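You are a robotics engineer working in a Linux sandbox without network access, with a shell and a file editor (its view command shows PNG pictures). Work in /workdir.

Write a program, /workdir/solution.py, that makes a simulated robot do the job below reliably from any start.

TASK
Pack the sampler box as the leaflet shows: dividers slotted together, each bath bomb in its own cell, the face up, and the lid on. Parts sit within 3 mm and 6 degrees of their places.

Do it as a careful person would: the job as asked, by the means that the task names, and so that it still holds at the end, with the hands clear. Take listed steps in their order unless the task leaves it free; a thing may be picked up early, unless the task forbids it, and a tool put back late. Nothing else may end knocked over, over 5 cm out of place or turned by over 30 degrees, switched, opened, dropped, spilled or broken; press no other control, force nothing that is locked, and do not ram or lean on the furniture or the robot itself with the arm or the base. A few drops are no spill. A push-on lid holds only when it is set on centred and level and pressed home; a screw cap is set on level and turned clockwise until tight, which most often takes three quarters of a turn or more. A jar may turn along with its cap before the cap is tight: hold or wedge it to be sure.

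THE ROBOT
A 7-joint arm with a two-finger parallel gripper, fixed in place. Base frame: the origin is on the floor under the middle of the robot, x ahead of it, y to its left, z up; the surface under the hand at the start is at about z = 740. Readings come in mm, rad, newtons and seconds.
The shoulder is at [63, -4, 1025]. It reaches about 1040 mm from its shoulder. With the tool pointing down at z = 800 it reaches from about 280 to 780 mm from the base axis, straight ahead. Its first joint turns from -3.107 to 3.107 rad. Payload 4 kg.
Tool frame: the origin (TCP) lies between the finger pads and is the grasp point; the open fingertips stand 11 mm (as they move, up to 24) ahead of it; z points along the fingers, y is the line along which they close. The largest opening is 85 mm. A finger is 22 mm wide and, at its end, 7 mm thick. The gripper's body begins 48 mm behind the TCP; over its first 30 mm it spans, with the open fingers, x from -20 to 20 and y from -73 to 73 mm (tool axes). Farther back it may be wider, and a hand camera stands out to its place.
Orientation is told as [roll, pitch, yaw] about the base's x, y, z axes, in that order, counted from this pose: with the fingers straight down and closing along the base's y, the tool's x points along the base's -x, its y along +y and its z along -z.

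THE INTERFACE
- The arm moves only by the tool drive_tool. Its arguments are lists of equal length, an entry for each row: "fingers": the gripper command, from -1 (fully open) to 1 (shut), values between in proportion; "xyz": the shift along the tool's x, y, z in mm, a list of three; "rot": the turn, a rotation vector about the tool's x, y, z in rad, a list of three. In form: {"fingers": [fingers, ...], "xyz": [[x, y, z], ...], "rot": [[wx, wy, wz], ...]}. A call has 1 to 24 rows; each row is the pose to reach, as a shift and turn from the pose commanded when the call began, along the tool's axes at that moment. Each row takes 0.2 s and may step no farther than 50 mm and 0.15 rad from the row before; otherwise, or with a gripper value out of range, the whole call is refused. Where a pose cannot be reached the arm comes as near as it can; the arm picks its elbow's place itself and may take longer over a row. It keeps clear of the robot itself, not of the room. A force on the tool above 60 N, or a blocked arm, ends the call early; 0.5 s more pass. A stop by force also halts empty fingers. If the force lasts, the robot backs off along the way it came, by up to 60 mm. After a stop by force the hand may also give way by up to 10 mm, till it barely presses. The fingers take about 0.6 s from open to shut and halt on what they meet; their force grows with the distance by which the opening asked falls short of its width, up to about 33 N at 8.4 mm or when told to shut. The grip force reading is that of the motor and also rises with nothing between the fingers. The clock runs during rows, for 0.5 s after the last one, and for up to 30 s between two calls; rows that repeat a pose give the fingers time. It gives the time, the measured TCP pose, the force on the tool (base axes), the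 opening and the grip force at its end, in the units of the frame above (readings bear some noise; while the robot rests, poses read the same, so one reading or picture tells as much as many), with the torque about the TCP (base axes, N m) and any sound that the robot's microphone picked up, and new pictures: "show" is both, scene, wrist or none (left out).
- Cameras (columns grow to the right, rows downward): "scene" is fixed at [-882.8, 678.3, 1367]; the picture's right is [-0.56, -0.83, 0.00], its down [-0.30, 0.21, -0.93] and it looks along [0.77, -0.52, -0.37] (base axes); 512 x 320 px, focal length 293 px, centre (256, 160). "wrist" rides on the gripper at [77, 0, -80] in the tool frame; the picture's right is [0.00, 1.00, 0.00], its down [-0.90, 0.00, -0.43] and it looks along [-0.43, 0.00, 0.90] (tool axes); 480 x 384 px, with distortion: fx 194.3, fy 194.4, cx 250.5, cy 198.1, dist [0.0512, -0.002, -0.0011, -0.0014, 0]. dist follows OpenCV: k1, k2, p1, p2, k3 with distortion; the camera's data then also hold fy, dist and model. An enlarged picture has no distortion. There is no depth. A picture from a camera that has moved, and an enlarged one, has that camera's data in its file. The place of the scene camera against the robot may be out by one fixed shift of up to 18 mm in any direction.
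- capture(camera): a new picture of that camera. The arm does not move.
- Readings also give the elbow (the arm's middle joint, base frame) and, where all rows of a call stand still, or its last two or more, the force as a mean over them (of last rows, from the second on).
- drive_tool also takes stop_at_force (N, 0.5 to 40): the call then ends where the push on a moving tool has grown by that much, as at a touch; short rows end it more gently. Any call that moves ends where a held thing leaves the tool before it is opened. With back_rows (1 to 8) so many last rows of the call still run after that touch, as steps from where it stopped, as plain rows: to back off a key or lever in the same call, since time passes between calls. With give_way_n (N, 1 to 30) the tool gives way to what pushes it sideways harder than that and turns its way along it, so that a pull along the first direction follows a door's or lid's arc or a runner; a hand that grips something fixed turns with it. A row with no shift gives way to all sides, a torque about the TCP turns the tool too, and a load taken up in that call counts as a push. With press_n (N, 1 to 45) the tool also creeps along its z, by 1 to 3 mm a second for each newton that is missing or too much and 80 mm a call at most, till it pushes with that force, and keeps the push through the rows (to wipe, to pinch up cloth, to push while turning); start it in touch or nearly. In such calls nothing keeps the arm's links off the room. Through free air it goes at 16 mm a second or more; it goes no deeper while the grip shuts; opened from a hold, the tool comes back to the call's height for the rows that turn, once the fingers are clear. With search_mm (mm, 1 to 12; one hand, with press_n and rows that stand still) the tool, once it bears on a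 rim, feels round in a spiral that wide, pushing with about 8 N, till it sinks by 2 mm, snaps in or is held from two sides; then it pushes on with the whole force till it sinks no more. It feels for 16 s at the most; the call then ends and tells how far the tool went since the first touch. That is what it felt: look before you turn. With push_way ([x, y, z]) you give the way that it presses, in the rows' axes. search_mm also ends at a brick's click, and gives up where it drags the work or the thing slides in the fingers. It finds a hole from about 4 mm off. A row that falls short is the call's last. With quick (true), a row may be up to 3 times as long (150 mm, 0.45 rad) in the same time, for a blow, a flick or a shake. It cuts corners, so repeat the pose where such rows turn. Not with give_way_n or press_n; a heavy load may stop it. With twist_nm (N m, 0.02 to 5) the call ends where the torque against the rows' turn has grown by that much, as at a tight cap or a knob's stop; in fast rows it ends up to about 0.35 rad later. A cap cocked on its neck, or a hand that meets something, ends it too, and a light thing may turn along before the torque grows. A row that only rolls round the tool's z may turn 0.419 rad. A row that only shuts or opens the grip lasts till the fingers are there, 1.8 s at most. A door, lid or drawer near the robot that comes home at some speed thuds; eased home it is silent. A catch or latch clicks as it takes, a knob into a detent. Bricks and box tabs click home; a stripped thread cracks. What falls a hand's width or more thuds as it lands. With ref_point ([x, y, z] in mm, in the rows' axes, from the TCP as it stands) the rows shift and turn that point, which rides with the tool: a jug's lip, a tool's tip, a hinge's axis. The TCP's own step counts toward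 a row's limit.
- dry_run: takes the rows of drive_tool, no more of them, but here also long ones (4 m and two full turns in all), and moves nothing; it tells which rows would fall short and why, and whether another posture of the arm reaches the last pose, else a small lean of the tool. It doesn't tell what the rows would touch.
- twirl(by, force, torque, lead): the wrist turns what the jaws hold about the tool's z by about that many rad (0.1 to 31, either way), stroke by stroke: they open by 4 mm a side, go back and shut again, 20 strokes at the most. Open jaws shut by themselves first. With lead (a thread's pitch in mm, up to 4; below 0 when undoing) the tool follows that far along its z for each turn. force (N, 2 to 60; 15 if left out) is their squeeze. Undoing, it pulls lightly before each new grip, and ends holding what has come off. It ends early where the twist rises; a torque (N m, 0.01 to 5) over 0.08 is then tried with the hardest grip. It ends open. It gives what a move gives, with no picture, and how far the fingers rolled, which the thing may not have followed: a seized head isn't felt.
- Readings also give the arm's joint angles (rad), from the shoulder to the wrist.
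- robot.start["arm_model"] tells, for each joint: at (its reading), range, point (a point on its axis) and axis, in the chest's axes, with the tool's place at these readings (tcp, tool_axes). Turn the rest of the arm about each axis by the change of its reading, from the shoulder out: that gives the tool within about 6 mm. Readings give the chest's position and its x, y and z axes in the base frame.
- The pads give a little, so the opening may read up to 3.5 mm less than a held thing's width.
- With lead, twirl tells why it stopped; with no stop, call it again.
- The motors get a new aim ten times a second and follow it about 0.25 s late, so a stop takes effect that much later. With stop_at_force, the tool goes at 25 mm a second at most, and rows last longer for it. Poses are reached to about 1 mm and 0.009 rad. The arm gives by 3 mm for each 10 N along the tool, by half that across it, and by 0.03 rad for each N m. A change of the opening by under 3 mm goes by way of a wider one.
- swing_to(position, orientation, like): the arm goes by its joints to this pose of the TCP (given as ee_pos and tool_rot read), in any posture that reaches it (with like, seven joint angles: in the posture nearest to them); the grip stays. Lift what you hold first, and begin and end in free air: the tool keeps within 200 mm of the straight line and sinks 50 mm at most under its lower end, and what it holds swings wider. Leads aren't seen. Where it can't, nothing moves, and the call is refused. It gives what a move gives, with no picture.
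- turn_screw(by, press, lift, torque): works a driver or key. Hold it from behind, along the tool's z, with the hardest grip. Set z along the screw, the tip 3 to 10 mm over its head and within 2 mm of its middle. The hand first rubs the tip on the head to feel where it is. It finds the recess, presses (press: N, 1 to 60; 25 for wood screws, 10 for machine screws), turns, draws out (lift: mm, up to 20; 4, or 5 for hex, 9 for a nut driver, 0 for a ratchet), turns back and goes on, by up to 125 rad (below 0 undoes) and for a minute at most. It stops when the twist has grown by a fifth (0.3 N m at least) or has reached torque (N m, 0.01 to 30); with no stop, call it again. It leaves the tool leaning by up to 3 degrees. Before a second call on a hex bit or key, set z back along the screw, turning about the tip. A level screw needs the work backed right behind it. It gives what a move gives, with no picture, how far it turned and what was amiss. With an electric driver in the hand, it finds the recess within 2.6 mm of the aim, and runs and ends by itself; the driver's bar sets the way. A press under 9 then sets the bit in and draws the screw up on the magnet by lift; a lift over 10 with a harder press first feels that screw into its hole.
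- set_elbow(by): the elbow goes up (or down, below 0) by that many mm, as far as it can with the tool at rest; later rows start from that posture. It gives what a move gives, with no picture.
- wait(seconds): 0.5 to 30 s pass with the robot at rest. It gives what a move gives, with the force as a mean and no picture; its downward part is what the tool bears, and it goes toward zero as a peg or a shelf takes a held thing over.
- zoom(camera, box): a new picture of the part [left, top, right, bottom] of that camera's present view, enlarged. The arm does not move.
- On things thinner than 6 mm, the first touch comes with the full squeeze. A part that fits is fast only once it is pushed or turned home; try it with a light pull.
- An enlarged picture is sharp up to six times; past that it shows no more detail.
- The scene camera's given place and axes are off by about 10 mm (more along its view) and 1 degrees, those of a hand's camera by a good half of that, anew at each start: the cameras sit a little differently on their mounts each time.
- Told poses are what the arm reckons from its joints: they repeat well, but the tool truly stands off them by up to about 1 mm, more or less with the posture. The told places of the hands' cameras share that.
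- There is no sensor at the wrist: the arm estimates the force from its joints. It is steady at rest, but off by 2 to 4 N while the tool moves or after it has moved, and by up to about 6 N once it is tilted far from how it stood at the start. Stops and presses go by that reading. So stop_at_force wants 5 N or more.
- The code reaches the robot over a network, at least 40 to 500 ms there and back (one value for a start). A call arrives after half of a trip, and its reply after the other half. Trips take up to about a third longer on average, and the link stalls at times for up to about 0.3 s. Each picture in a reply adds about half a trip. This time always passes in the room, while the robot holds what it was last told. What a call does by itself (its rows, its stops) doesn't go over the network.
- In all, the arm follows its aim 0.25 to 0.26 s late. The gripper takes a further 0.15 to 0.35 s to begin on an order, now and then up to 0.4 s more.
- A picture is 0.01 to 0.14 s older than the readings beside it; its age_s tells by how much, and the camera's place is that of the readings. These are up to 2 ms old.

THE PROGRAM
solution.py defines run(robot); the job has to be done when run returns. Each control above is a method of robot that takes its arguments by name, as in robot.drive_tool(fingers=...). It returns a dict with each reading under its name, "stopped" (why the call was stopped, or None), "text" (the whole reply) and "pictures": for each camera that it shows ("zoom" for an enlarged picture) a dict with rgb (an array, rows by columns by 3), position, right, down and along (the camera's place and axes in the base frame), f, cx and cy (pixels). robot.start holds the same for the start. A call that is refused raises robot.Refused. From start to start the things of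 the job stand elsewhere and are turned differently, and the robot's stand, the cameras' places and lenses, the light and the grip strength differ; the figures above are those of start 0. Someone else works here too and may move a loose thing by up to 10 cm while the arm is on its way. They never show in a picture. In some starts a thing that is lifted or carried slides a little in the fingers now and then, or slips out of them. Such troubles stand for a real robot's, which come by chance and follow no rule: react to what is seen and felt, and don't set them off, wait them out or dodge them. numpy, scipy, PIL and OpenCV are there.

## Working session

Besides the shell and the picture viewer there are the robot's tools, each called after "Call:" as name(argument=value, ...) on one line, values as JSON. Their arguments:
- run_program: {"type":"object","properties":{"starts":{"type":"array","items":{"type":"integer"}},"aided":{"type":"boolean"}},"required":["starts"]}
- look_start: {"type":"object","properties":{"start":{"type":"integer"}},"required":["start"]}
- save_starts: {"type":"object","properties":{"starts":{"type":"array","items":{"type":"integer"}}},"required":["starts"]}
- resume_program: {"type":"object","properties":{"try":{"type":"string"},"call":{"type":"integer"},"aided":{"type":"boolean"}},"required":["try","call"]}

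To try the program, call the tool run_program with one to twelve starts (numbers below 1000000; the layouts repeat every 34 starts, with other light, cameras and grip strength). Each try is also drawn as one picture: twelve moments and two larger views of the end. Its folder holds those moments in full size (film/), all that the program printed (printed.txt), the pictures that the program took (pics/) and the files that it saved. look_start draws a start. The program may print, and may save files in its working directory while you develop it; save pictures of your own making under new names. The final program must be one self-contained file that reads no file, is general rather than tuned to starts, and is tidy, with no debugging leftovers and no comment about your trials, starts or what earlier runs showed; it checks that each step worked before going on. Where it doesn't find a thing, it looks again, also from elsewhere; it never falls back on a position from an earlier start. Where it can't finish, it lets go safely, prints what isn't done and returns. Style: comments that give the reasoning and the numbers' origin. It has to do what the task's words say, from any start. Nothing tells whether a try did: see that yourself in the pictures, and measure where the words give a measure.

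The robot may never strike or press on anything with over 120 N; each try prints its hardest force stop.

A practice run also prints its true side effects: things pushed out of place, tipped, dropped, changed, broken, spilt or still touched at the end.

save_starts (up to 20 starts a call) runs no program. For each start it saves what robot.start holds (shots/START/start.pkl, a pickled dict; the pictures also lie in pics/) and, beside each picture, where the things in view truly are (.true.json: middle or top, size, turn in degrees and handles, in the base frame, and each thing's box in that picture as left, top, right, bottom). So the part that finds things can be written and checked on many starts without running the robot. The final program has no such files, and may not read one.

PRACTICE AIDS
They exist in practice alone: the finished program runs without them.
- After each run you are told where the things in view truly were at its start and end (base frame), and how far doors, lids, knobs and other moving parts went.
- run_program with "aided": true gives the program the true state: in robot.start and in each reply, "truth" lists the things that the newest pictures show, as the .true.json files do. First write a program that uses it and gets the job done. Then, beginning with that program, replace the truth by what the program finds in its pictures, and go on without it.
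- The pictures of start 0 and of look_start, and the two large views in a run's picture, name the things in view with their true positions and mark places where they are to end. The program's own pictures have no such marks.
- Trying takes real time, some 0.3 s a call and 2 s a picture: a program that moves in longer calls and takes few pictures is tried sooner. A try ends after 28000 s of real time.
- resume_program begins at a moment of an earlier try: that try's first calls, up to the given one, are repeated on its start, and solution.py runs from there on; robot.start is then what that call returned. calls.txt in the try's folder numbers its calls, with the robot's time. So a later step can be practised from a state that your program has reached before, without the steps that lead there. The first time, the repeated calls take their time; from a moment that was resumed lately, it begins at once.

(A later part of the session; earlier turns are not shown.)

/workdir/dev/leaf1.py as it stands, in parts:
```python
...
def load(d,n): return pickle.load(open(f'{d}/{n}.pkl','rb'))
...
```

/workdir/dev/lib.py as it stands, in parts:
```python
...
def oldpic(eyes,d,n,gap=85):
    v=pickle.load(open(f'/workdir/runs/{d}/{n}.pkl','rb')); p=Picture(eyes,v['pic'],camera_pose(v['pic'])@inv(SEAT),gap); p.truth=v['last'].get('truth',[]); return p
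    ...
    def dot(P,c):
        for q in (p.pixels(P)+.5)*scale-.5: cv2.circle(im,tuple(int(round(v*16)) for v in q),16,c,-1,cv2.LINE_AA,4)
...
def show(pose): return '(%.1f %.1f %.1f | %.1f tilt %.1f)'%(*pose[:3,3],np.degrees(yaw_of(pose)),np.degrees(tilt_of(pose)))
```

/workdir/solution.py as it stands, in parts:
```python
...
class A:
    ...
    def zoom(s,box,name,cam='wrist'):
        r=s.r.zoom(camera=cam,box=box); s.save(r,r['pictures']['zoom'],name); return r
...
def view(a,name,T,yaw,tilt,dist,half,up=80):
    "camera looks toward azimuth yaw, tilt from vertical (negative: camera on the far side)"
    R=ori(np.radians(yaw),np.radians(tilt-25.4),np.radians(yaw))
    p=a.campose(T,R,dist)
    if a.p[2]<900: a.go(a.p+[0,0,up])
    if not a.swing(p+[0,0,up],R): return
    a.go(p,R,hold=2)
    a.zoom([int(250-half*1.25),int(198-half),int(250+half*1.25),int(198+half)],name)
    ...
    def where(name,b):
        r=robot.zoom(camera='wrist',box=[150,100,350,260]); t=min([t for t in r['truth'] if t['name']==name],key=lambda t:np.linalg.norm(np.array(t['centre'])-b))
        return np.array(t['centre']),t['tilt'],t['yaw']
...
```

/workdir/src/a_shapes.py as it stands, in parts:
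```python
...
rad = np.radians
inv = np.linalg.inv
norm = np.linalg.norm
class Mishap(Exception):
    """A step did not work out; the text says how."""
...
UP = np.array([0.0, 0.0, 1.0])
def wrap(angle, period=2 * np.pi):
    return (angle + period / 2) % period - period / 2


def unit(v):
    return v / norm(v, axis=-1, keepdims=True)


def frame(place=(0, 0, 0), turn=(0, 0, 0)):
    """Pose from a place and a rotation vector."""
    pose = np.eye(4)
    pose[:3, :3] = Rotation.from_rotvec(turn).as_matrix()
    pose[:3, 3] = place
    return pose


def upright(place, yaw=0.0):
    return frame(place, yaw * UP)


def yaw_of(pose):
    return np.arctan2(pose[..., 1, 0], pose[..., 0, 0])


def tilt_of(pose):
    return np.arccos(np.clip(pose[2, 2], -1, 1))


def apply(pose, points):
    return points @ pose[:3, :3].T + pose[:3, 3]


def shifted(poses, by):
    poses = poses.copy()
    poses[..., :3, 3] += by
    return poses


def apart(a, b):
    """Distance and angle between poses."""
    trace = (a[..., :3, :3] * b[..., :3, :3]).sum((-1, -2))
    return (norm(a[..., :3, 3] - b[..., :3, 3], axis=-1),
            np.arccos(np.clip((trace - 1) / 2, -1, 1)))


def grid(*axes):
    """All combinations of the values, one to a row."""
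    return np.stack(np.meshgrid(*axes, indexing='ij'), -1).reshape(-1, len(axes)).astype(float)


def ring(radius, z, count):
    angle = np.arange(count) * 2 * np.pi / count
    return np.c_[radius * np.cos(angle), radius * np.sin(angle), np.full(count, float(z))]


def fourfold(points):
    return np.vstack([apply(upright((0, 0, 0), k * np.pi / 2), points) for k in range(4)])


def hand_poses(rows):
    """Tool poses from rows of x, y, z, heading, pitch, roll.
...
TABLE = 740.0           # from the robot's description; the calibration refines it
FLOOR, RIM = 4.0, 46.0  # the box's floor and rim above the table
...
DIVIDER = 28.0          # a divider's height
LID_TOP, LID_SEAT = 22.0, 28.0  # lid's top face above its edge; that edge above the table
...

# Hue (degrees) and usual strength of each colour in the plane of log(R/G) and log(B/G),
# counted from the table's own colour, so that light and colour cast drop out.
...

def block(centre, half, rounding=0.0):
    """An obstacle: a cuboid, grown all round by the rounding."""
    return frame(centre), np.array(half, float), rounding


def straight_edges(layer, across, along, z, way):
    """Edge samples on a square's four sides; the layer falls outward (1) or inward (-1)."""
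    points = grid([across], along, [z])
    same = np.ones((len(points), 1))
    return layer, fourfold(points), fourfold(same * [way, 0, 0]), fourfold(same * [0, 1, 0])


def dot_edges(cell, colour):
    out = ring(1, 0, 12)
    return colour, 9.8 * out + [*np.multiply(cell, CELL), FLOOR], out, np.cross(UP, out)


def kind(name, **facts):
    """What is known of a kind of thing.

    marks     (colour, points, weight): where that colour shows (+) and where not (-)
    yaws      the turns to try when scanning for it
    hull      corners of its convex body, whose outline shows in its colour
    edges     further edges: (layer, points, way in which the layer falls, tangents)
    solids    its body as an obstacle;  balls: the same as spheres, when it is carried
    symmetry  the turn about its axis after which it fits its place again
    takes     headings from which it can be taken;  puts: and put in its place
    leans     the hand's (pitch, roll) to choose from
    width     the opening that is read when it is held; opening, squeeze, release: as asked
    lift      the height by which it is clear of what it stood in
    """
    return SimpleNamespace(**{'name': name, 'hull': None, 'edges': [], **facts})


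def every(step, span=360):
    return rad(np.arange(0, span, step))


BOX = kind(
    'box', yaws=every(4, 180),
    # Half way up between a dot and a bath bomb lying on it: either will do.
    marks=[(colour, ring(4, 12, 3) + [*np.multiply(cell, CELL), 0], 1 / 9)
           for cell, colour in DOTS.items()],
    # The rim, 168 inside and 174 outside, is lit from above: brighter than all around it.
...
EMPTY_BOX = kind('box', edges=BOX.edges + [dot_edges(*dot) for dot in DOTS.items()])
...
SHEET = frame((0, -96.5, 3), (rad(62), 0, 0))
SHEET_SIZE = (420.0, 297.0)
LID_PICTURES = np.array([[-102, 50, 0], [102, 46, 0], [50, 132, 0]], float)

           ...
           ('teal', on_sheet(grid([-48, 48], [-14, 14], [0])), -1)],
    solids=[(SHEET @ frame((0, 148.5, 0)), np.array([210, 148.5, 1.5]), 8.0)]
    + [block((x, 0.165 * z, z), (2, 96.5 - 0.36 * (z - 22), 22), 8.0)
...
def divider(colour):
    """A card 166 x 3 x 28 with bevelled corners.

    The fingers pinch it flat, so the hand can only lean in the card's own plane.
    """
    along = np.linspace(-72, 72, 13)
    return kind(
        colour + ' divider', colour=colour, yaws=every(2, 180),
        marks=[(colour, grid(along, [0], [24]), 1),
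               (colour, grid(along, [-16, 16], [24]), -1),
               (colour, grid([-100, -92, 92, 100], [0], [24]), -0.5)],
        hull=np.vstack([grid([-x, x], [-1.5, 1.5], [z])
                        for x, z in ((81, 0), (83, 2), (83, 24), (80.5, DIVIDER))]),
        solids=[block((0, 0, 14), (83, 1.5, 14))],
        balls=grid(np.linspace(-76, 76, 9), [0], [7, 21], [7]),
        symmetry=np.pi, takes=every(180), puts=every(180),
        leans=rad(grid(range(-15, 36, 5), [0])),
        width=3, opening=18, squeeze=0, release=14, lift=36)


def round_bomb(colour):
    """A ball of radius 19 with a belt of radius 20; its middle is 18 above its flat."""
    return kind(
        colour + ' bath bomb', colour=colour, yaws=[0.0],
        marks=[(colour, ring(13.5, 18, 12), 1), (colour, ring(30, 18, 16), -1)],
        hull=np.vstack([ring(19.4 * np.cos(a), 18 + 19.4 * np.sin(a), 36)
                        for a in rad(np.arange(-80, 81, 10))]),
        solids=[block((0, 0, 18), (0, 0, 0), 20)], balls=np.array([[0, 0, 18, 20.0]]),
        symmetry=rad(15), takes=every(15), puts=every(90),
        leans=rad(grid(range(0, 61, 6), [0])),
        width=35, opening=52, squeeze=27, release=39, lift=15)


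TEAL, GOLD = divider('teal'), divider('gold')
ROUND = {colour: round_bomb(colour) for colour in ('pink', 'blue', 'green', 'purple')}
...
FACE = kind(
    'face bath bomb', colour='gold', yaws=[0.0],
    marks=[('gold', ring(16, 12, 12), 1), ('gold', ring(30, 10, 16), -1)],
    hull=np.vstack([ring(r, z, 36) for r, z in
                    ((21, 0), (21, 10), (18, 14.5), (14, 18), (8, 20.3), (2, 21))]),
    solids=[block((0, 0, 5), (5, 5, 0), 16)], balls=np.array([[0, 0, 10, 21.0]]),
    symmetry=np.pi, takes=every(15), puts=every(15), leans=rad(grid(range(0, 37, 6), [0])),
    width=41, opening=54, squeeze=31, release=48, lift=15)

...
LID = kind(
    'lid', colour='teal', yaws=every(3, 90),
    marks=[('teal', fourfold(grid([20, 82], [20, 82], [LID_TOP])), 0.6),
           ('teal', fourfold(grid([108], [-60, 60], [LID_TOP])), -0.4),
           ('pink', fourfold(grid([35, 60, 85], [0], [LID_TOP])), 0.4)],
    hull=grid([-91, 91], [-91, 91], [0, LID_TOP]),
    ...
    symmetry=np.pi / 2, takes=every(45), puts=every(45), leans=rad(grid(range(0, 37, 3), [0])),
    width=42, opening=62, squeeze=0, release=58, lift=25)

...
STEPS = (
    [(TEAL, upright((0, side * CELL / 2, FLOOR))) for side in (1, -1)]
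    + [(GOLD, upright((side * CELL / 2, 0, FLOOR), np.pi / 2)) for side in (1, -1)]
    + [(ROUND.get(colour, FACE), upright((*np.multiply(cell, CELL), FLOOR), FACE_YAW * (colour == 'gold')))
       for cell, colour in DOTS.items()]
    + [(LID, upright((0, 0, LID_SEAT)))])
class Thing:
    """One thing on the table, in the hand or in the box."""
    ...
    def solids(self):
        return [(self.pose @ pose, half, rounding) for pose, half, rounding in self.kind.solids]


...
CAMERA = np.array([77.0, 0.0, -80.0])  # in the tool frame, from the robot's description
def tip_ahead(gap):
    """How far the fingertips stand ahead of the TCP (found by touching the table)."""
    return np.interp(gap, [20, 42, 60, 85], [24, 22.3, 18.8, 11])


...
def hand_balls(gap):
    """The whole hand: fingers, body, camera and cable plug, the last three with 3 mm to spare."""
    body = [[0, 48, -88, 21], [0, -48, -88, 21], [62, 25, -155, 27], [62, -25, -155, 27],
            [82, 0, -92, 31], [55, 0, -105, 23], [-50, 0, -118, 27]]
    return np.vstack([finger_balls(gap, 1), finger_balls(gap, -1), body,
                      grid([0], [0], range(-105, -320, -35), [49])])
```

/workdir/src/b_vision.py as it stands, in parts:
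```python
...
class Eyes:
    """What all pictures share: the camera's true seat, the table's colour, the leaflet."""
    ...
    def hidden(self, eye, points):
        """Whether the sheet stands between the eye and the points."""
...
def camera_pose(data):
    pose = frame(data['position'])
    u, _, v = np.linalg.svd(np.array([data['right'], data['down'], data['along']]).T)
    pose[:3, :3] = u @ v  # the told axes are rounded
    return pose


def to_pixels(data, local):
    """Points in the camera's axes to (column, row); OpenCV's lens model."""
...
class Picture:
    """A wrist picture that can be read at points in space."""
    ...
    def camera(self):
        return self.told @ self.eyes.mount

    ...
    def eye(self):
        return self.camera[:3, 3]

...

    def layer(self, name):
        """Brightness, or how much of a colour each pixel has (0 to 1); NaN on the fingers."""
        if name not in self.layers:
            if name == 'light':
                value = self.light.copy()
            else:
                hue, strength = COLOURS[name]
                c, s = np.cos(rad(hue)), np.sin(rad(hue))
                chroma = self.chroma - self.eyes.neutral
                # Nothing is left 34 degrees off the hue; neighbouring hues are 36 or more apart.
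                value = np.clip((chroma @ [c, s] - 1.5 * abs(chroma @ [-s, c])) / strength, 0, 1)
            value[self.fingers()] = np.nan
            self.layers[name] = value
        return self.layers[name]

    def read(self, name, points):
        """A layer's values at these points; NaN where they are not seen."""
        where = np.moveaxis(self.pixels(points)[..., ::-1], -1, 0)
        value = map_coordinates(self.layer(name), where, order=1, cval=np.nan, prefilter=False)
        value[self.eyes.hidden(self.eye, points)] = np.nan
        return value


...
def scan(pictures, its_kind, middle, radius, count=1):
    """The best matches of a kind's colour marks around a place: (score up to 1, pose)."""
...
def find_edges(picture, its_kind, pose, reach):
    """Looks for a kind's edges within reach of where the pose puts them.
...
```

View /workdir/pics/m.png

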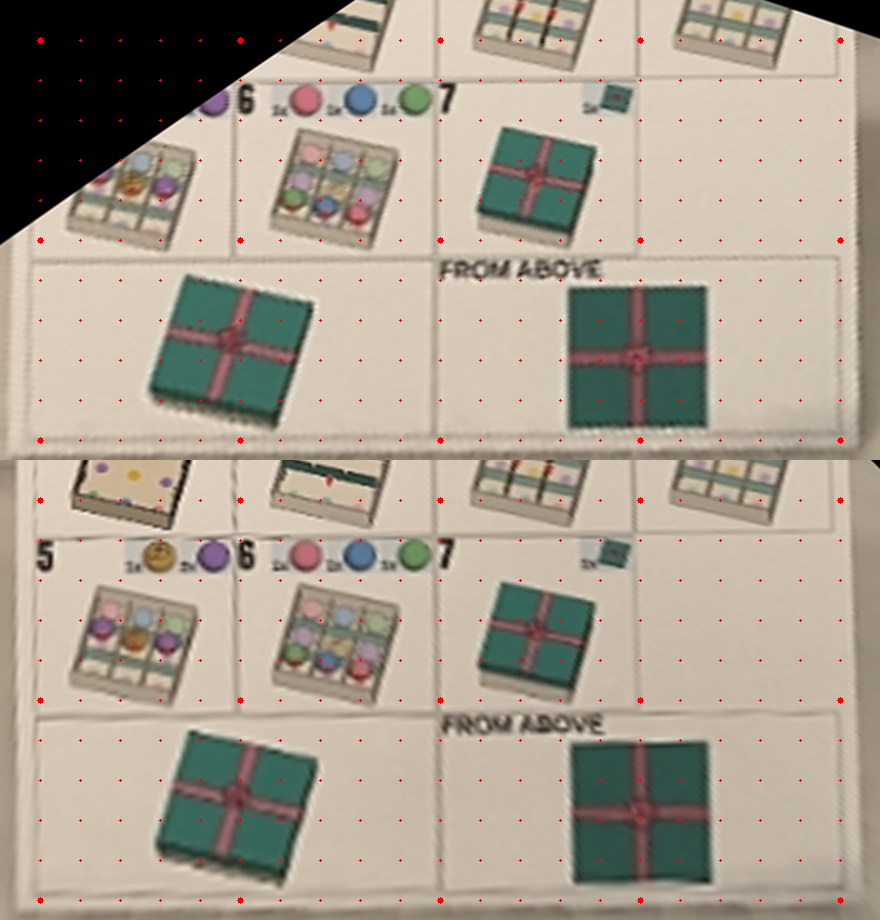

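```bash
cd /workdir; python3 - <<'E'
import re
s=open('src/a_shapes.py').read()
a=s.index("# Hue (degrees) and usual strength"); b=s.index("def block(")
s=s[:a]+'''# Hue (degrees), usual and greatest strength of each colour in the plane of log(R/G) and
# log(B/G), counted from the table's own colour, so that light and colour cast drop out.
# The bath bombs are pastel: what is more vivid than they are is something else.
COLOURS = {'pink': (28, 0.22, 0.75), 'purple': (70, 0.25, 0.9), 'blue': (131, 0.3, 0.75),
           'green': (-148, 0.2, 0.75), 'teal': (176, 0.45, 9), 'gold': (-76, 0.45, 9)}


'''+s[b:]
a=s.index("def straight_edges("); b=s.index("def dot_edges")
s=s[:a]+'''def square_edges(layer, across, along, z, way):
    """Edge samples on a square's four sides; the layer falls outward (1) or inward (-1)."""
    points = grid([across], along, [z])
    same = np.ones((len(points), 1))
    return layer, fourfold(points), fourfold(same * [way, 0, 0]), fourfold(same * [0, 1, 0])


'''+s[b:]
s=s.replace('straight_edges','square_edges')
a=s.index("LID_PICTURES = "); b=s.index("    solids=[(SHEET @")
s=s[:a]+'''LID_PICTURES = np.array([[(-123.5, 84, 0), (-60, 70, 0), (-78, 12, 0), (-141.5, 26, 0)],
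                         [(67, 79, 0), (137, 79, 0), (137, 9, 0), (67, 9, 0)],
                         [(33, 159, 0), (80, 148.5, 0), (67.5, 105, 0), (20.5, 115.5, 0)]])


def on_sheet(scale):
    """The lid pictures' corners, drawn toward their middles or pushed away from them."""
    middles = LID_PICTURES.mean(1, keepdims=True)
    points = apply(SHEET, (middles + scale * (LID_PICTURES - middles)).reshape(-1, 3))
    points[:, 2] = np.round(points[:, 2] / 10) * 10  # few heights make for a quick scan
    return points


def sheet_edges(share):
    corners = apply(SHEET, LID_PICTURES)
    sides = (np.roll(corners, -1, 1) - corners).reshape(-1, 3)
    return ('teal', corners.reshape(-1, 3) + share * sides,
            np.cross(SHEET[:3, 2], unit(sides)), unit(sides))


LEAFLET = kind(
    'leaflet', yaws=every(3), marks=[('teal', on_sheet(0.55), 1), ('teal', on_sheet(1.4), -1)],
    edges=[sheet_edges(share) for share in (0.15, 0.3, 0.7, 0.85)],
'''+s[b:]
s=s.replace("""    marks=[('teal', fourfold(grid([20, 82], [20, 82], [LID_TOP])), 0.6),
           ('teal', fourfold(grid([108], [-60, 60], [LID_TOP])), -0.4),
           ('pink', fourfold(grid([35, 60, 85], [0], [LID_TOP])), 0.4)],""","""    marks=[('teal', fourfold(grid([20, 50, 82], [20, 50, 82], [LID_TOP])), 1),
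           ('teal', fourfold(grid([104], [-60, 60], [LID_TOP])), -0.5),
           ('teal', fourfold(grid([35, 60, 85], [0], [LID_TOP])), -0.5)],""")
s=s.replace("""    edges=[square_edges('teal', across, np.r_[-86:-31:6, 32:87:6], LID_TOP, -np.sign(across))
           for across in (7.3,)],""","""    edges=[square_edges('teal', 7.3, np.r_[-86:-31:6, 32:87:6], LID_TOP, -1)],""")
s=s.replace("width=3, opening=18","hold=(14, 0), width=3, opening=18").replace("width=35, opening=52","hold=(18, 4), width=35, opening=52").replace("width=41, opening=54, squeeze=31, release=48, lift=15)","hold=(3.5, 0), width=41, opening=54, squeeze=31, release=48, lift=15, drop=26.5)").replace("width=42, opening=62","hold=(LID_TOP + 3, 0), width=42, opening=62")
s=s.replace("'hull': None, 'edges': [], **facts","'hull': None, 'edges': [], 'drop': 0.0, **facts")
s=s.replace("""    width     the opening""","""    hold      the height on its axis that the fingers aim at, and how far short they stop
    width     the opening""").replace("""    lift      the height by which it is clear of what it stood in
""","""    lift      the height by which it is clear of what it stood in
    drop      how far above its place it has to be let go
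""")
open('src/a_shapes.py','w').write(s)
s=open('src/b_vision.py').read()
s=s.replace("""                hue, strength = COLOURS[name]""","""                hue, usual, most = COLOURS[name]""").replace("""                value = np.clip((chroma @ [c, s] - 1.5 * abs(chroma @ [-s, c])) / strength, 0, 1)
""","""                strength = chroma @ [c, s] - 1.5 * abs(chroma @ [-s, c])
                value = np.clip(np.minimum(strength / usual, (most - norm(chroma, axis=-1)) / 0.15), 0, 1)
""")
s=s.replace('''    def layer(self, name):''','''    def erase(self, corners):
        """Takes the colour out of a convex body, so that it is not taken for something else."""
        hull = cv2.convexHull(np.round(self.pixels(corners)).astype(np.int32))
        mask = cv2.fillConvexPoly(np.zeros(self.light.shape, np.uint8), hull, 1)
        self.chroma[mask > 0] = self.eyes.neutral
        self.layers = {}

    def layer(self, name):''')
open('src/b_vision.py','w').write(s)
E
cat > src/c_arm.py <<'E'


# ---------------------------------------------------------------- the arm

def told_pose(reply):
    pose = frame(reply['ee_pos'])
    pose[:3, :3] = Rotation.from_euler('xyz', reply['tool_rot']).as_matrix() * [-1, 1, -1]
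    return pose


class Arm:
    """Straight moves, the grip and the wrist camera; and which poses the arm can take."""

    def __init__(self, robot, eyes):
        self.robot, self.eyes = robot, eyes
        self.reply = start = robot.start
        self.asked = 85.0  # the opening last asked for
        self.lens = start['pictures']['wrist']
        self.seat = inv(self.pose) @ camera_pose(self.lens)
        chest = frame(start['chest position'])
        chest[:3, :3] = np.transpose(start['chest axes'])
        model = start['arm_model']
        joints = apply(chest, np.array(model['point'] + [model['tcp']]))
        self.shoulder = np.r_[joints[0, :2], joints[1, 2]]
        self.upper, self.fore, self.hand = norm(np.diff(joints[[1, 3, 5, 7]], axis=0), axis=1)

    @property
    def pose(self):
        return told_pose(self.reply)

    @property
    def gap(self):
        return self.reply['finger_gap']

    def azimuth(self, place):
        return np.arctan2(place[..., 1] - self.shoulder[1], place[..., 0] - self.shoulder[0])

    def posture(self, poses):
        """With the elbow up: the margin to the arm's limits (mm or so), and the forearm's spheres."""
        along = poses[:, :3, 2]
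        wrist = poses[:, :3, 3] - self.hand * along
        span = norm(wrist - self.shoulder, axis=1, keepdims=True)
        way = (wrist - self.shoulder) / span
        foot = (self.upper ** 2 - self.fore ** 2 + span ** 2) / (2 * span)
        rise = np.sqrt(np.maximum(self.upper ** 2 - foot ** 2, 0))
        elbow = self.shoulder + foot * way + rise * unit(UP - way * way[:, 2:])
        forearm = unit(wrist - elbow)
        bend = np.arccos(np.clip((forearm * along).sum(1), -1, 1))
        hinge = np.cross(forearm, along)
        twist = np.arctan2((hinge * poses[:, :3, 0]).sum(1), -(hinge * poses[:, :3, 1]).sum(1))
        # Keep off the stretched and the folded elbow, the straight wrist and the last two
        # joints' stops (2.04 and 3.05 rad); 200 mm a rad makes the angles comparable.
        margin = np.min([self.upper + self.fore - 7 - span[:, 0], span[:, 0] - 290,
                         200 * (bend - 0.25), 200 * (1.9 - bend), 200 * (2.7 - abs(twist))], 0)
        return margin, wrist[:, None] + np.array([0, 0.3, 0.6, 1])[:, None] * (elbow - wrist)[:, None]

    def line(self, a, b, step, turn):
        """Poses from a (left out) to b.  The heading never passes the last joint's stop."""
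        rows = []
        for pose in (a, b):
            angles = Rotation.from_matrix(pose[:3, :3] * [1, -1, -1]).as_euler('ZYX') * [1, -1, 1]
            ahead = self.azimuth(pose[:3, 3])
            angles[0] = ahead + wrap(angles[0] - ahead)
            rows.append(np.r_[pose[:3, 3], angles])
        change = rows[1] - rows[0]
        count = int(max(norm(change[:3]) / step, abs(change[3:]).sum() / turn)) + 1
        return hand_poses(np.linspace(rows[0], rows[1], count + 1)[1:])

    def drive(self, steps, **options):
        """One call of drive_tool; the steps are poses in the tool's present frame."""
        self.reply = self.robot.drive_tool(
            fingers=[1 - self.asked / 42.5] * len(steps), xyz=steps[:, :3, 3].tolist(),
            rot=Rotation.from_matrix(steps[:, :3, :3]).as_rotvec().tolist(), **options)
        if 'left the tool' in (self.reply['stopped'] or ''):
            raise Mishap('it slipped out of the fingers')

    def move(self, *goals, step=40.0, touch=None):
        """Goes straight from goal to goal.  With touch (N), tells whether it met something."""
        corners = [self.pose, *goals]
        path = np.vstack([self.line(a, b, step, 0.13) for a, b in zip(corners, corners[1:])])
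        path = np.vstack([path, path[-1:]])  # one row more, for the arm to settle
        for first in range(0, len(path), 24):
            part = path[first:first + 24]
            # Counting from the measured pose takes out the arm's standing error as well.
            self.drive(inv(self.pose) @ part, **({'stop_at_force': touch} if touch else {}))
            if self.reply['stopped'] and touch:
                return True
            if self.reply['stopped']:
                raise Mishap('the hand was stopped: ' + self.reply['stopped'])
            distance, angle = apart(self.pose, part[-1])
            if distance > 6 or angle > 0.05:
                raise Mishap('the arm fell short of a pose')
        return False

    def grip(self, opening):
        self.asked = opening
        self.drive(np.tile(np.eye(4), (4, 1, 1)))

    def swing(self, goal):
        """Goes by the joints into the plain elbow-up posture; for high, free air only."""
        angles = Rotation.from_matrix(goal[:3, :3] * [-1, 1, -1]).as_euler('xyz')
        like = [float(self.azimuth(goal[:3, 3])), 0.2, 0, 1.4, 0, 1.1, 0]
        self.reply = self.robot.swing_to(position=goal[:3, 3].tolist(), orientation=angles.tolist(), like=like)

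    def raise_elbow(self):
        """The elbow drifts sideways over many moves; posture() counts on its being up."""
        if abs(self.reply['joint angles'][2]) > 0.4:
            self.reply = self.robot.set_elbow(by=200)

    def look(self, points=None):
        """A wrist picture: the whole view, or enlarged to the part that holds the points."""
        if points is None:
            data = self.robot.capture(camera='wrist')['pictures']['wrist']
        else:
            pixels = to_pixels(self.lens, apply(inv(self.pose @ self.seat @ self.eyes.mount), points))
            size = np.array(self.lens['rgb'].shape[1::-1])
            half = size / 2 * np.clip(((np.ptp(pixels, axis=0) + 8) / size).max(), 0.2, 0.95)
            middle = np.clip((pixels.min(0) + pixels.max(0)) / 2, half, size - half)
            box = np.r_[middle - half, middle + half].round().astype(int).tolist()
            data = self.robot.zoom(camera='wrist', box=box)['pictures']['zoom']
        return Picture(self.eyes, data, self.pose, self.gap)


# ---------------------------------------------------------------- planning

FOREARM = 55.0  # radius of the forearm and wrist, with some to spare
TRAVEL = 62.0   # lowest point of hand and load on the way: clear of the rim (46) and the bow (47)


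class Space:
    """The room that the hand, at one opening and with its load, has among the things."""

    def __init__(self, arm, table, things, gap, load=None):
        self.arm, self.table = arm, table
        self.solids = [solid for thing in things for solid in thing.solids()]
        self.balls = hand_balls(gap)
        if load:
            balls = load.kind.balls
            self.balls = np.vstack([self.balls, np.c_[apply(load.pose, balls[:, :3]), balls[:, 3]]])

    def centres(self, poses):
        return self.balls[:, :3] @ poses[:, :3, :3].transpose(0, 2, 1) + poses[:, None, :3, 3]

    def gaps(self, poses):
        """For each pose: the margin to the arm's limits, then each sphere's distance from the nearest thing."""
        margin, forearm = self.arm.posture(poses)
        centres = np.concatenate([self.centres(poses), forearm], 1)
        nearest = centres[..., 2] - self.table
        for pose, half, rounding in self.solids:
            out = abs((centres - pose[:3, 3]) @ pose[:3, :3]) - half
            inside = np.minimum(out.max(-1), 0)
            nearest = np.minimum(nearest, norm(np.maximum(out, 0), axis=-1) + inside - rounding)
        return np.c_[margin, nearest - np.r_[self.balls[:, 3], [FOREARM] * 4]]

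    def cost(self, poses, shifts=(0,)):
        """Grows as things come near the poses or their shifted copies; infinite at a touch."""
        gaps = np.min([self.gaps(shifted(poses, shift)) for shift in shifts], 0)
        return np.where(gaps.min(1) < 0, np.inf, np.exp(-np.maximum(gaps, 0) / 5).sum(1))

    def raised(self, poses):
        lowest = (self.centres(poses)[..., 2] - self.balls[:, 3]).min(1)
        return shifted(poses, np.maximum(self.table + TRAVEL - lowest, 0)[:, None] * UP)

    def free(self, a, b):
        """Whether the line keeps 8 mm off everything, or as much as its ends do."""
        gaps = self.gaps(np.vstack([a[None], self.arm.line(a, b, 12, 0.08)]))
        wanted = np.minimum(np.r_[0, [8] * (gaps.shape[1] - 1)], min(gaps[0].min(), gaps[-1].min()) - 1)
        return bool((gaps >= wanted).all())

    def route(self, a, b):
        """Corner poses that lead from a to b: up, across and down, or else by way of others."""
        high = self.raised(np.array([a, b]))
        if self.free(a, high[0]) and self.free(*high) and self.free(high[1], b):
            return [*high, b]
        random = np.random.default_rng(0)
        between = self.arm.line(a, b, 5, 0.02)
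        vias = between[random.integers(len(between), size=240)]
        spread = random.uniform(0.2, 1, (len(vias), 1))
        vias = shifted(vias, spread * random.normal([0, 0, 50], [130, 130, 90], (len(vias), 3)))
        vias[:, :3, :3] = vias[:, :3, :3] @ Rotation.from_rotvec(
            spread * random.normal(0, 0.2, (len(vias), 3))).as_matrix()
        vias = self.raised(np.vstack([high, vias]))
        vias = vias[self.gaps(vias).min(1) > 8]
        first = [via for via in vias if self.free(a, via)]
        last = [via for via in vias if self.free(via, b)]

        def length(pair):
            return sum(np.dot(apart(p, q), [1, 200]) for p, q in zip((a, *pair), (*pair, b)))

        for pair in sorted(((p, q) for p in first for q in last), key=length)[:1500]:
            if self.free(*pair):
                return [*pair, b]
        raise Mishap('no free way was found for the hand')


def grips(its_kind, lean, headings):
    """Hand poses in a part's own frame."""
    poses = hand_poses(grid([0], [0], [0], headings, lean[:1], lean[1:]))
    height, short = its_kind.hold
    if not short:  # a leaning fingertip, 22 wide, dips its corner toward what is below
        height += 0.8 * 11 * abs(np.sin(lean[0]))
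    return shifted(poses, height * UP - (short + tip_ahead(its_kind.width)) * poses[:, :3, 2])
E
cat > src/d_job.py <<'E'


# ---------------------------------------------------------------- the job

TRIES = 6  # for each part
TOUCH = 8  # N; the force reading is off by up to 4 N while the hand moves

# How far a pose may be out along and about its own axes, before a fit.
ON_TABLE = (10, 10, 0.3, 1e-3, 1e-3, 0.1)  # the box: its height is known
STANDING = (10, 10, 3, 1e-3, 1e-3, 0.1)    # a part on the table, a pan or the leaflet's base
LOOSE = (10, 10, 10, 0.05, 0.05, 0.1)
SPIN_FREE = np.array([1, 1, 1, 1, 1, 1e-3])

# Survey poses: distance from the shoulder, azimuth and pitch (degrees).  Together they show
# all of the table that the arm reaches, and the leaflet from three sides.
SURVEY = ((430, 5, 18), (600, 25, 30), (430, 45, 18), (600, 65, 30), (430, 85, 18))


def around(place, half):
    return place + grid([-half, half], [-half, half], [0, 40])


class Packer:
    def __init__(self, robot):
        self.eyes = Eyes()
        self.arm = Arm(robot, self.eyes)
        self.table = TABLE
        self.box = self.leaflet = None
        self.loose = []   # parts that are still to be packed
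        self.packed = []  # (kind, pose in the box)
        self.held = None  # its pose is in the tool's frame

    # ------------------------------------------------------------ getting about

    def space(self, gap, without=None, load=None):
        things = [self.leaflet, self.box, *self.loose]
        things += [Thing(its_kind, self.box.pose @ spot) for its_kind, spot in self.packed]
        return Space(self.arm, self.table, [t for t in things if t and t is not without], gap, load)

    def travel(self, goal, without=None):
        space = self.space(max(self.arm.gap, self.arm.asked), without, self.held)
        self.arm.move(*space.route(self.arm.pose, goal), step=28 if self.held else 44)
        self.arm.raise_elbow()

    def views(self, point, distances):
        """Free hand poses that show a point clear of the fingers: poses, costs, slants of the view."""
        choices = grid(every(15), rad([-12, 0, 10, 20, 30, 42, 55]), rad([-20, 0, 20]), rad([-4, -18]), distances)
        poses = hand_poses(np.c_[np.zeros((len(choices), 3)), choices[:, :3]])
        rays = poses[:, :3, 0] * np.sin(choices[:, 3:4]) + poses[:, :3, 2] * np.cos(choices[:, 3:4])
        eyes = point - rays * choices[:, 4:]
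        poses = shifted(poses, eyes - poses[:, :3, :3] @ CAMERA)
        space = self.space(max(self.arm.gap, self.arm.asked), load=self.held)
        gaps = space.gaps(poses)
        good = (gaps[:, 0] > 5) & (gaps[:, 1:].min(1) > 15) & (-rays[:, 2] > 0.5)
        good &= ~self.eyes.hidden(eyes[:, None], point + ring(22, 0, 6)).any(1)
        if not good.any():
            raise Mishap('no place was found to look from')
        slant = np.arccos(-rays[:, 2])
        cost = 3 * slant + 2 * abs(choices[:, 2]) - choices[:, 3] + np.log(choices[:, 4])
        return poses[good], cost[good], slant[good]

    def go_and_see(self, point, distance, like=None):
        """Brings the camera over a point, with the hand turned much as it is or is to be."""
        poses, cost, _ = self.views(point, [distance, 1.3 * distance])
        turn = apart(poses, self.arm.pose if like is None else like)[1]
        self.travel(poses[np.argmin(cost + 0.5 * turn)])

    # ------------------------------------------------------------ finding things

    def survey(self):
        """Pictures of the whole table from 390 above it, which is well over the leaflet."""
        height = TABLE + 390
        poses = hand_poses([[*(self.arm.shoulder[:2] + r * np.array([np.cos(rad(a)), np.sin(rad(a))])),
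                             height, rad(a), rad(pitch), 0] for r, a, pitch in SURVEY])
        if self.box:
            self.travel(poses[0])
        else:
            self.arm.move(shifted(self.arm.pose, (height - self.arm.pose[2, 3]) * UP))
            self.arm.swing(poses[0])
        pictures = []
        for pose in poses:
            self.arm.move(pose)
            pictures.append(self.arm.look())
        return pictures

    def workspace(self):
        """Middle and half width of the square that holds all that the arm can reach of the table."""
        return np.r_[self.arm.shoulder[:2] + [430, 380], self.table], 560

    def find_furniture(self, pictures):
        """The lid, the leaflet and the box, in this order: each would confuse the next."""
        middle, radius = self.workspace()
        for lid in self.notice(pictures, LID, middle, radius, 1):
            for picture in pictures:
                picture.erase(apply(lid.pose, LID.hull * [1.1, 1.1, 1]))
        self.eyes.sheet = None
        score, pose = scan(pictures, LEAFLET, middle + [150, 150, 0], radius)[0]
        if score > 0.4:
            self.leaflet = Thing(LEAFLET, pose)
        if self.leaflet:
            self.eyes.sheet = self.leaflet.pose @ SHEET
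        score, pose = scan(pictures, BOX, middle, radius)[0]
        if score > 0.45:
            self.box = Thing(BOX, pose)

    def find_parts(self, pictures):
        middle, radius = self.workspace()
        for its_kind in (FACE, *ROUND.values()):
            self.notice(pictures, its_kind, middle, radius, 4)
        # The dividers' rack shares a pan with the lid; far from it, hoses look much like them.
        for lid in [thing for thing in self.loose if thing.kind is LID]:
            for its_kind in (TEAL, GOLD):
                self.notice(pictures, its_kind, lid.place, 300, 2)

    def notice(self, pictures, its_kind, middle, radius, count):
        """Scans for a kind of part and brings the list of loose parts up to date."""
        found = []
        for score, pose in scan(pictures, its_kind, np.r_[middle[:2], self.table + 2], radius, count):
            places = [self.box.pose @ spot for k, spot in self.packed if k.colour == its_kind.colour]
            if score < its_kind.least or any(apart(pose, place)[0] < 20 for place in places):
                continue
            same = [t for t in self.loose if t.kind is its_kind and apart(t.pose, pose)[0] < 20]
            thing = same[0] if same else Thing(its_kind, pose)
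            thing.pose, thing.score = pose, score
            self.loose += [] if same else [thing]
            found.append(thing)
        return found

    def calibrate(self):
        """Finds the camera's true seat on the hand, and the table's height, from the empty box.

        Views from all sides tell a shift of the camera from a shift of the box, leaning
        views give the heights, near and far ones tell a turn of the camera from a shift.
        """
        poses, _, slant = self.views(self.box.place + FLOOR * UP, [215, 340])
        poses = poses[(slant < rad(27)) & (poses[:, 2, 2] < -np.cos(rad(36)))]
        chosen = [poses[np.argmax(poses[:, 2, 3])]]
        while len(chosen) < 7:
            nearest = np.min([np.dot([1, 200], apart(poses, pose)) for pose in chosen], 0)
            chosen.append(poses[nearest.argmax()])
        chosen.sort(key=lambda pose: wrap(yaw_of(pose) - self.arm.azimuth(self.box.place)))
        sights = []
        for pose in chosen:
            self.travel(pose)
            picture = self.arm.look(around(self.box.place, 110))
            score, pose = scan([picture], BOX, self.box.place, 30)[0]
            pose, share = fit([picture], EMPTY_BOX, pose, LOOSE, (9, 6, 4, 2.5, 1.5, 1.5))
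            if share > 0.5:
                points, planes, contrast, _ = find_edges(picture, EMPTY_BOX, pose, 1.5)
                sights.append((picture.told, points, planes @ picture.camera[:3, :3], contrast))
                box = pose
        if len(sights) < 6:
            raise Mishap('the box is not where it was seen')

        def misses(x):
            pose, mount = upright(x[:3], x[3]), frame(x[4:7], x[7:])
            return np.concatenate([(apply(inv(told @ mount) @ pose, points) * planes).sum(1) * contrast
                                   for told, points, planes, contrast in sights])

        x = least_squares(misses, np.r_[box[:3, 3], yaw_of(box), np.zeros(6)], loss='soft_l1', f_scale=0.3,
                          x_scale=[1, 1, 1, 0.01, 1, 1, 1, 0.01, 0.01, 0.01]).x
        if np.percentile(abs(misses(x)), 80) > 1.0:
            raise Mishap('the box moved while it was measured')
        self.box.pose, self.table, self.eyes.mount = upright(x[:3], x[3]), x[2], frame(x[4:7], x[7:])

    def get_bearings(self):
        pictures = self.survey()
        # Most of what is bright in these pictures is the table.
        self.eyes.neutral = np.median(np.vstack([p.chroma[(p.light > 0.85) & ~p.fingers()] for p in pictures]), 0)
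        self.find_furniture(pictures)
        if not self.box:
            raise Mishap('the box was not found')
        self.calibrate()
        if self.leaflet:
            self.eyes.sheet = None
            self.leaflet.pose = fit(pictures, LEAFLET, self.leaflet.pose, STANDING, (14, 10, 6, 4))[0]
            self.eyes.sheet = self.leaflet.pose @ SHEET
        self.find_parts(pictures)

    def measure_box(self, picture):
        """Follows the box by its rim; tells whether it is still about where it was."""
        pose, share = fit([picture], BOX, self.box.pose, ON_TABLE, (4, 2.5, 1.5, 1.5))
        if share < 0.5:
            return False
        self.box.pose = upright((*pose[:2, 3], self.table), yaw_of(pose))
        return True

    def look_in_box(self, like=None):
        """A near picture of the box, which is searched for if it has been moved."""
        for distance in (215, 330, 420):
            self.go_and_see(self.box.place + 20 * UP, distance, like)
            picture = self.arm.look(around(self.box.place, 105) if distance < 300 else None)
            if self.measure_box(picture) and distance < 300:
                return picture
            score, pose = scan([picture], BOX, self.box.place, 140)[0]
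            if score > 0.35:
                # The box looks the same after half a turn: keep to the side that was begun.
                yaw = yaw_of(self.box.pose)
                pose = upright(pose[:3, 3], yaw + wrap(yaw_of(pose) - yaw, np.pi))
                self.box.pose = fit([picture], BOX, pose, ON_TABLE, (9, 6, 4, 2.5))[0]
                self.go_and_see(self.box.place + 20 * UP, 215, like)
                picture = self.arm.look(around(self.box.place, 105))
                if self.measure_box(picture):
                    return picture
        raise Mishap('the box was not found again')

    def examine(self, thing, spot):
        """Measures a loose part from near by; None if it is not there (any more)."""
        its_kind = thing.kind
        size = abs(its_kind.hull).max()
        self.go_and_see(thing.place + 18 * UP, 170 + 0.5 * size, self.plan(thing, spot, rough=True))
        picture = self.arm.look(around(thing.place, size + 25))
        if thing in self.notice([picture], its_kind, thing.place, 24, 2):
            thing.pose, share = fit([picture], its_kind, thing.pose, STANDING)
            if share > 0.5:
                return picture
        self.loose.remove(thing)
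        self.search(its_kind, thing.place)
        return None

    def search(self, its_kind, place):
        """Looks around a place; someone may have moved a part by 100, or it may have rolled."""
        self.go_and_see(np.r_[place[:2], self.table + 20], 300)
        self.notice([self.arm.look()], its_kind, place, 170, 3)

    def find(self, its_kind, spot):
        for surveys in range(2):
            for _ in range(4):
                things = [thing for thing in self.loose if thing.kind is its_kind]
                if not things:
                    break
                thing = max(things, key=lambda t: t.score)
                picture = self.examine(thing, spot)
                if picture:
                    return thing, picture
            if not surveys:
                pictures = self.survey()
                self.find_furniture(pictures)
                self.find_parts(pictures)
        raise Mishap('it was not found')

    # ------------------------------------------------------------ moving a part

    def plan(self, thing, spot, picture=None, rough=False):
        """The best grip on a part that also serves at its spot in the box.

        Gives the hand's pose for taking it, and the turn about the spot's axis with which
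        it goes in.  The part is only turned about the vertical, so both share one lean.
        """
        its_kind, best = thing.kind, (np.inf, None, None)
        place = shifted(self.box.pose @ spot, its_kind.drop * UP)
        taking, putting = self.space(its_kind.opening, thing), self.space(its_kind.release, thing)
        turns = its_kind.puts - its_kind.takes[:, None]
        fitting = np.where(abs(wrap(turns, its_kind.symmetry)) < 0.01, 0, np.inf)
        for lean in its_kind.leans:
            takes = thing.pose @ grips(its_kind, lean, its_kind.takes)
            puts = place @ grips(its_kind, lean, its_kind.puts)
            take_cost = taking.cost(takes, (0, -35 * takes[:, :3, 2], its_kind.lift * UP))
            put_cost = putting.cost(puts, (0, -35 * puts[:, :3, 2], 25 * UP, 50 * UP))
            if picture and its_kind is FACE:
                take_cost += self.clutter(picture, takes)
            # The camera on the far side and an upright hand leave the arm the most freedom.
            twists = [0.3 * wrap(yaw_of(p) - self.arm.azimuth(p[:, :3, 3])) ** 2 for p in (takes, puts)]
            cost = (take_cost + twists[0])[:, None] + put_cost + twists[1] + fitting + 5 * abs(lean).sum()
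            i, j = np.unravel_index(cost.argmin(), cost.shape)
            if cost[i, j] < best[0]:
                best = cost[i, j], takes[i], upright((0, 0, 0), turns[i, j])
        if rough:
            return best[1]
        if best[1] is None:
            raise Mishap('the hand finds no room for it')
        return best[1:]

    def clutter(self, picture, takes):
        """Cost of edges under the fingertips: the face is held below the height of a pan's rim."""
        feet = grid([-11, -5, 0, 5, 11], [25, 28, 31, 34, 37], [tip_ahead(FACE.width)])
        feet = np.array([[apply(take, feet * [1, side, 1]) for side in (1, -1)] for take in takes])
        light = np.nan_to_num(picture.read('light', feet), nan=1.0)
        return 15 * np.ptp(light, axis=2).max(1)

    def pick(self, thing, spot, picture):
        arm, its_kind = self.arm, thing.kind
        take, _ = self.plan(thing, spot, picture)
        arm.asked = its_kind.opening
        self.travel(shifted(take, -35 * take[:3, 2]))
        # A last look: it shows that the part is still there, and its height by parallax.
        second = arm.look(around(thing.place, abs(its_kind.hull).max() + 12))
        pose, share = fit([picture, second], its_kind, thing.pose, STANDING, (4, 2.5, 1.5, 1.5))
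        if share < 0.4:
            raise Mishap('it is no longer where it was seen')
        take = pose @ inv(thing.pose) @ take
        thing.pose = pose
        if arm.move(shifted(take, -25 * take[:3, 2]), take, step=5, touch=TOUCH):
            raise Mishap('the fingers met something on the way to it')
        arm.grip(its_kind.squeeze)
        if abs(arm.gap - its_kind.width) > 6 or arm.gap < 1.5:
            raise Mishap('the fingers missed it')
        self.loose.remove(thing)
        self.held = Thing(its_kind, inv(arm.pose) @ thing.pose)
        self.held.pose[1, 3] = 0  # the fingers centre what they close on
        arm.move(shifted(arm.pose, its_kind.lift * UP), step=8)

    def measure_held(self, picture):
        """Finds how the part sits in the fingers: it may have slid along the pads."""
        its_kind = self.held.kind
        doubt = (4, 4, 4, 0.04, 0.04, 0.04) if its_kind is LID else \
            (4, 0.7, 1.5, 0.005, 0.01, 0.01) if its_kind in (TEAL, GOLD) else (2, 2, 2, 1e-3, 1e-3, 1e-3)
        pose, share = fit([picture], its_kind, self.arm.pose @ self.held.pose, doubt)
        if share < 0.3:
            raise Mishap('it is not seen in the fingers')
        self.held.pose = inv(self.arm.pose) @ pose

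    def aim(self, spot):
        """The hand's pose with the held part at a spot in the box; the turn with the most room."""
        its_kind = self.held.kind
        place = shifted(self.box.pose @ spot, its_kind.drop * UP)
        heading = yaw_of(inv(self.held.pose))
        turns = every(np.degrees(its_kind.symmetry)) if len(its_kind.puts) != 4 else its_kind.puts - heading
        poses = np.array([place @ upright((0, 0, 0), turn) @ inv(self.held.pose) for turn in turns])
        gaps = np.min([self.space(its_kind.release).gaps(shifted(poses, z * UP)) for z in (0, 25, 50)], 0)
        twist = 0.3 * wrap(yaw_of(poses) - self.arm.azimuth(poses[:, :3, 3])) ** 2
        best = np.argmin(np.exp(-gaps / 5).sum(1) + twist)
        if gaps[best].min() < -3:
            raise Mishap('the hand finds no room at its place')
        return poses[best]

    def put(self, spot):
        arm, its_kind = self.arm, self.held.kind
        over = spot.copy()
        if its_kind is TEAL:  # over the box's middle, its end is not seen against the teal guides
            over[:2, 3] = 0
        self.travel(shifted(self.aim(over), (45 if its_kind is LID else 62 - its_kind.drop) * UP))
        picture = arm.look()
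        self.measure_held(picture)
        if its_kind is not LID and not self.measure_box(picture):
            self.look_in_box()
            raise Mishap('the box had been moved')
        goal = self.aim(spot)
        entry = {LID.name: 24, FACE.name: 18}.get(its_kind.name, 45)
        arm.move(shifted(goal, entry * UP), step=10)
        beyond = 0 if its_kind is FACE else 0.5 if its_kind in ROUND.values() else 3
        arm.move(shifted(goal, 8 * UP), shifted(goal, -beyond * UP), step=3, touch=TOUCH)
        if arm.pose[2, 3] - goal[2, 3] > 4:
            arm.move(shifted(arm.pose, entry * UP), step=8)
            raise Mishap('it does not go in')
        if its_kind is LID:
            arm.move(shifted(arm.pose, -8 * UP), step=1.5, touch=20)
        self.held = None
        arm.grip(its_kind.release)
        arm.move(shifted(arm.pose, -35 * arm.pose[:3, 2]), step=6)

    def press(self, spot):
        """Presses a divider home with shut fingers; tells how high it stands above its place."""
        arm = self.arm
        top = apply(self.box.pose @ spot, DIVIDER * UP)
        axes = arm.pose[:3, :3]
        goal = arm.pose
        goal[:3, 3] = top - tip_ahead(0) * axes[:, 2] + 11 * abs(axes[2, 0]) * UP
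        arm.grip(0)
        arm.move(shifted(goal, 6 * UP), shifted(goal, -4 * UP), step=2, touch=TOUCH)
        height = arm.pose[2, 3] - goal[2, 3]
        arm.move(shifted(arm.pose, 20 * UP), step=10)
        return height

    def check(self, its_kind, spot, picture):
        """Where a part is in the box, or None; and whether that is its spot."""
        place = self.box.pose @ spot
        doubt = LOOSE if its_kind is LID else (5, 5, 1.5, 1e-3, 1e-3, 0.05)
        if its_kind in (TEAL, GOLD):
            doubt = (0.5, 5, 1.5, 1e-3, 1e-3, 0.05)
        pose, share = fit([picture], its_kind, place, doubt, (8, 6, 4, 2.5, 1.5))
        off = inv(place) @ pose
        print('   check', off[:3, 3].round(1), round(share, 2))
        return (pose if share > 0.4 else None), share > 0.4 and norm(off[:3, 3]) < 2.5

    def pack(self, its_kind, spot):
        """One try at one part."""
        if not self.held:
            thing, picture = self.find(its_kind, spot)
            if its_kind is LID:
                take, turn = self.plan(thing, spot)
            self.pick(thing, spot, picture)
        self.put(spot)
        height = self.press(spot) if its_kind in (TEAL, GOLD) else 0
        pose, right = self.check(its_kind, spot, self.look_in_box() if its_kind is not LID else self.look_at_lid())
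        if not right or abs(height) > 2.5:
            if pose is not None:
                thing = Thing(its_kind, pose)
                thing.score = 2
                self.loose.append(thing)
            raise Mishap('it did not come to lie in its place (%.1f)' % height)
        self.packed.append((its_kind, spot))

    def look_at_lid(self):
        self.go_and_see(self.box.place + 50 * UP, 230)
        return self.arm.look(around(self.box.place + 20 * UP, 110))

    def recover(self):
        arm = self.arm
        if self.held and abs(arm.gap - self.held.kind.width) < 6 and arm.gap > 1.5 \
                and 'left the tool' not in (arm.reply['stopped'] or ''):
            return
        lost, self.held = self.held, None
        place = arm.pose[:3, 3]
        arm.grip(max(arm.asked, arm.gap + 8))
        arm.move(shifted(arm.pose, -35 * arm.pose[:3, 2]), step=10)
        if lost:
            self.search(lost.kind, place)

    def attempt(self, name, action, *arguments):
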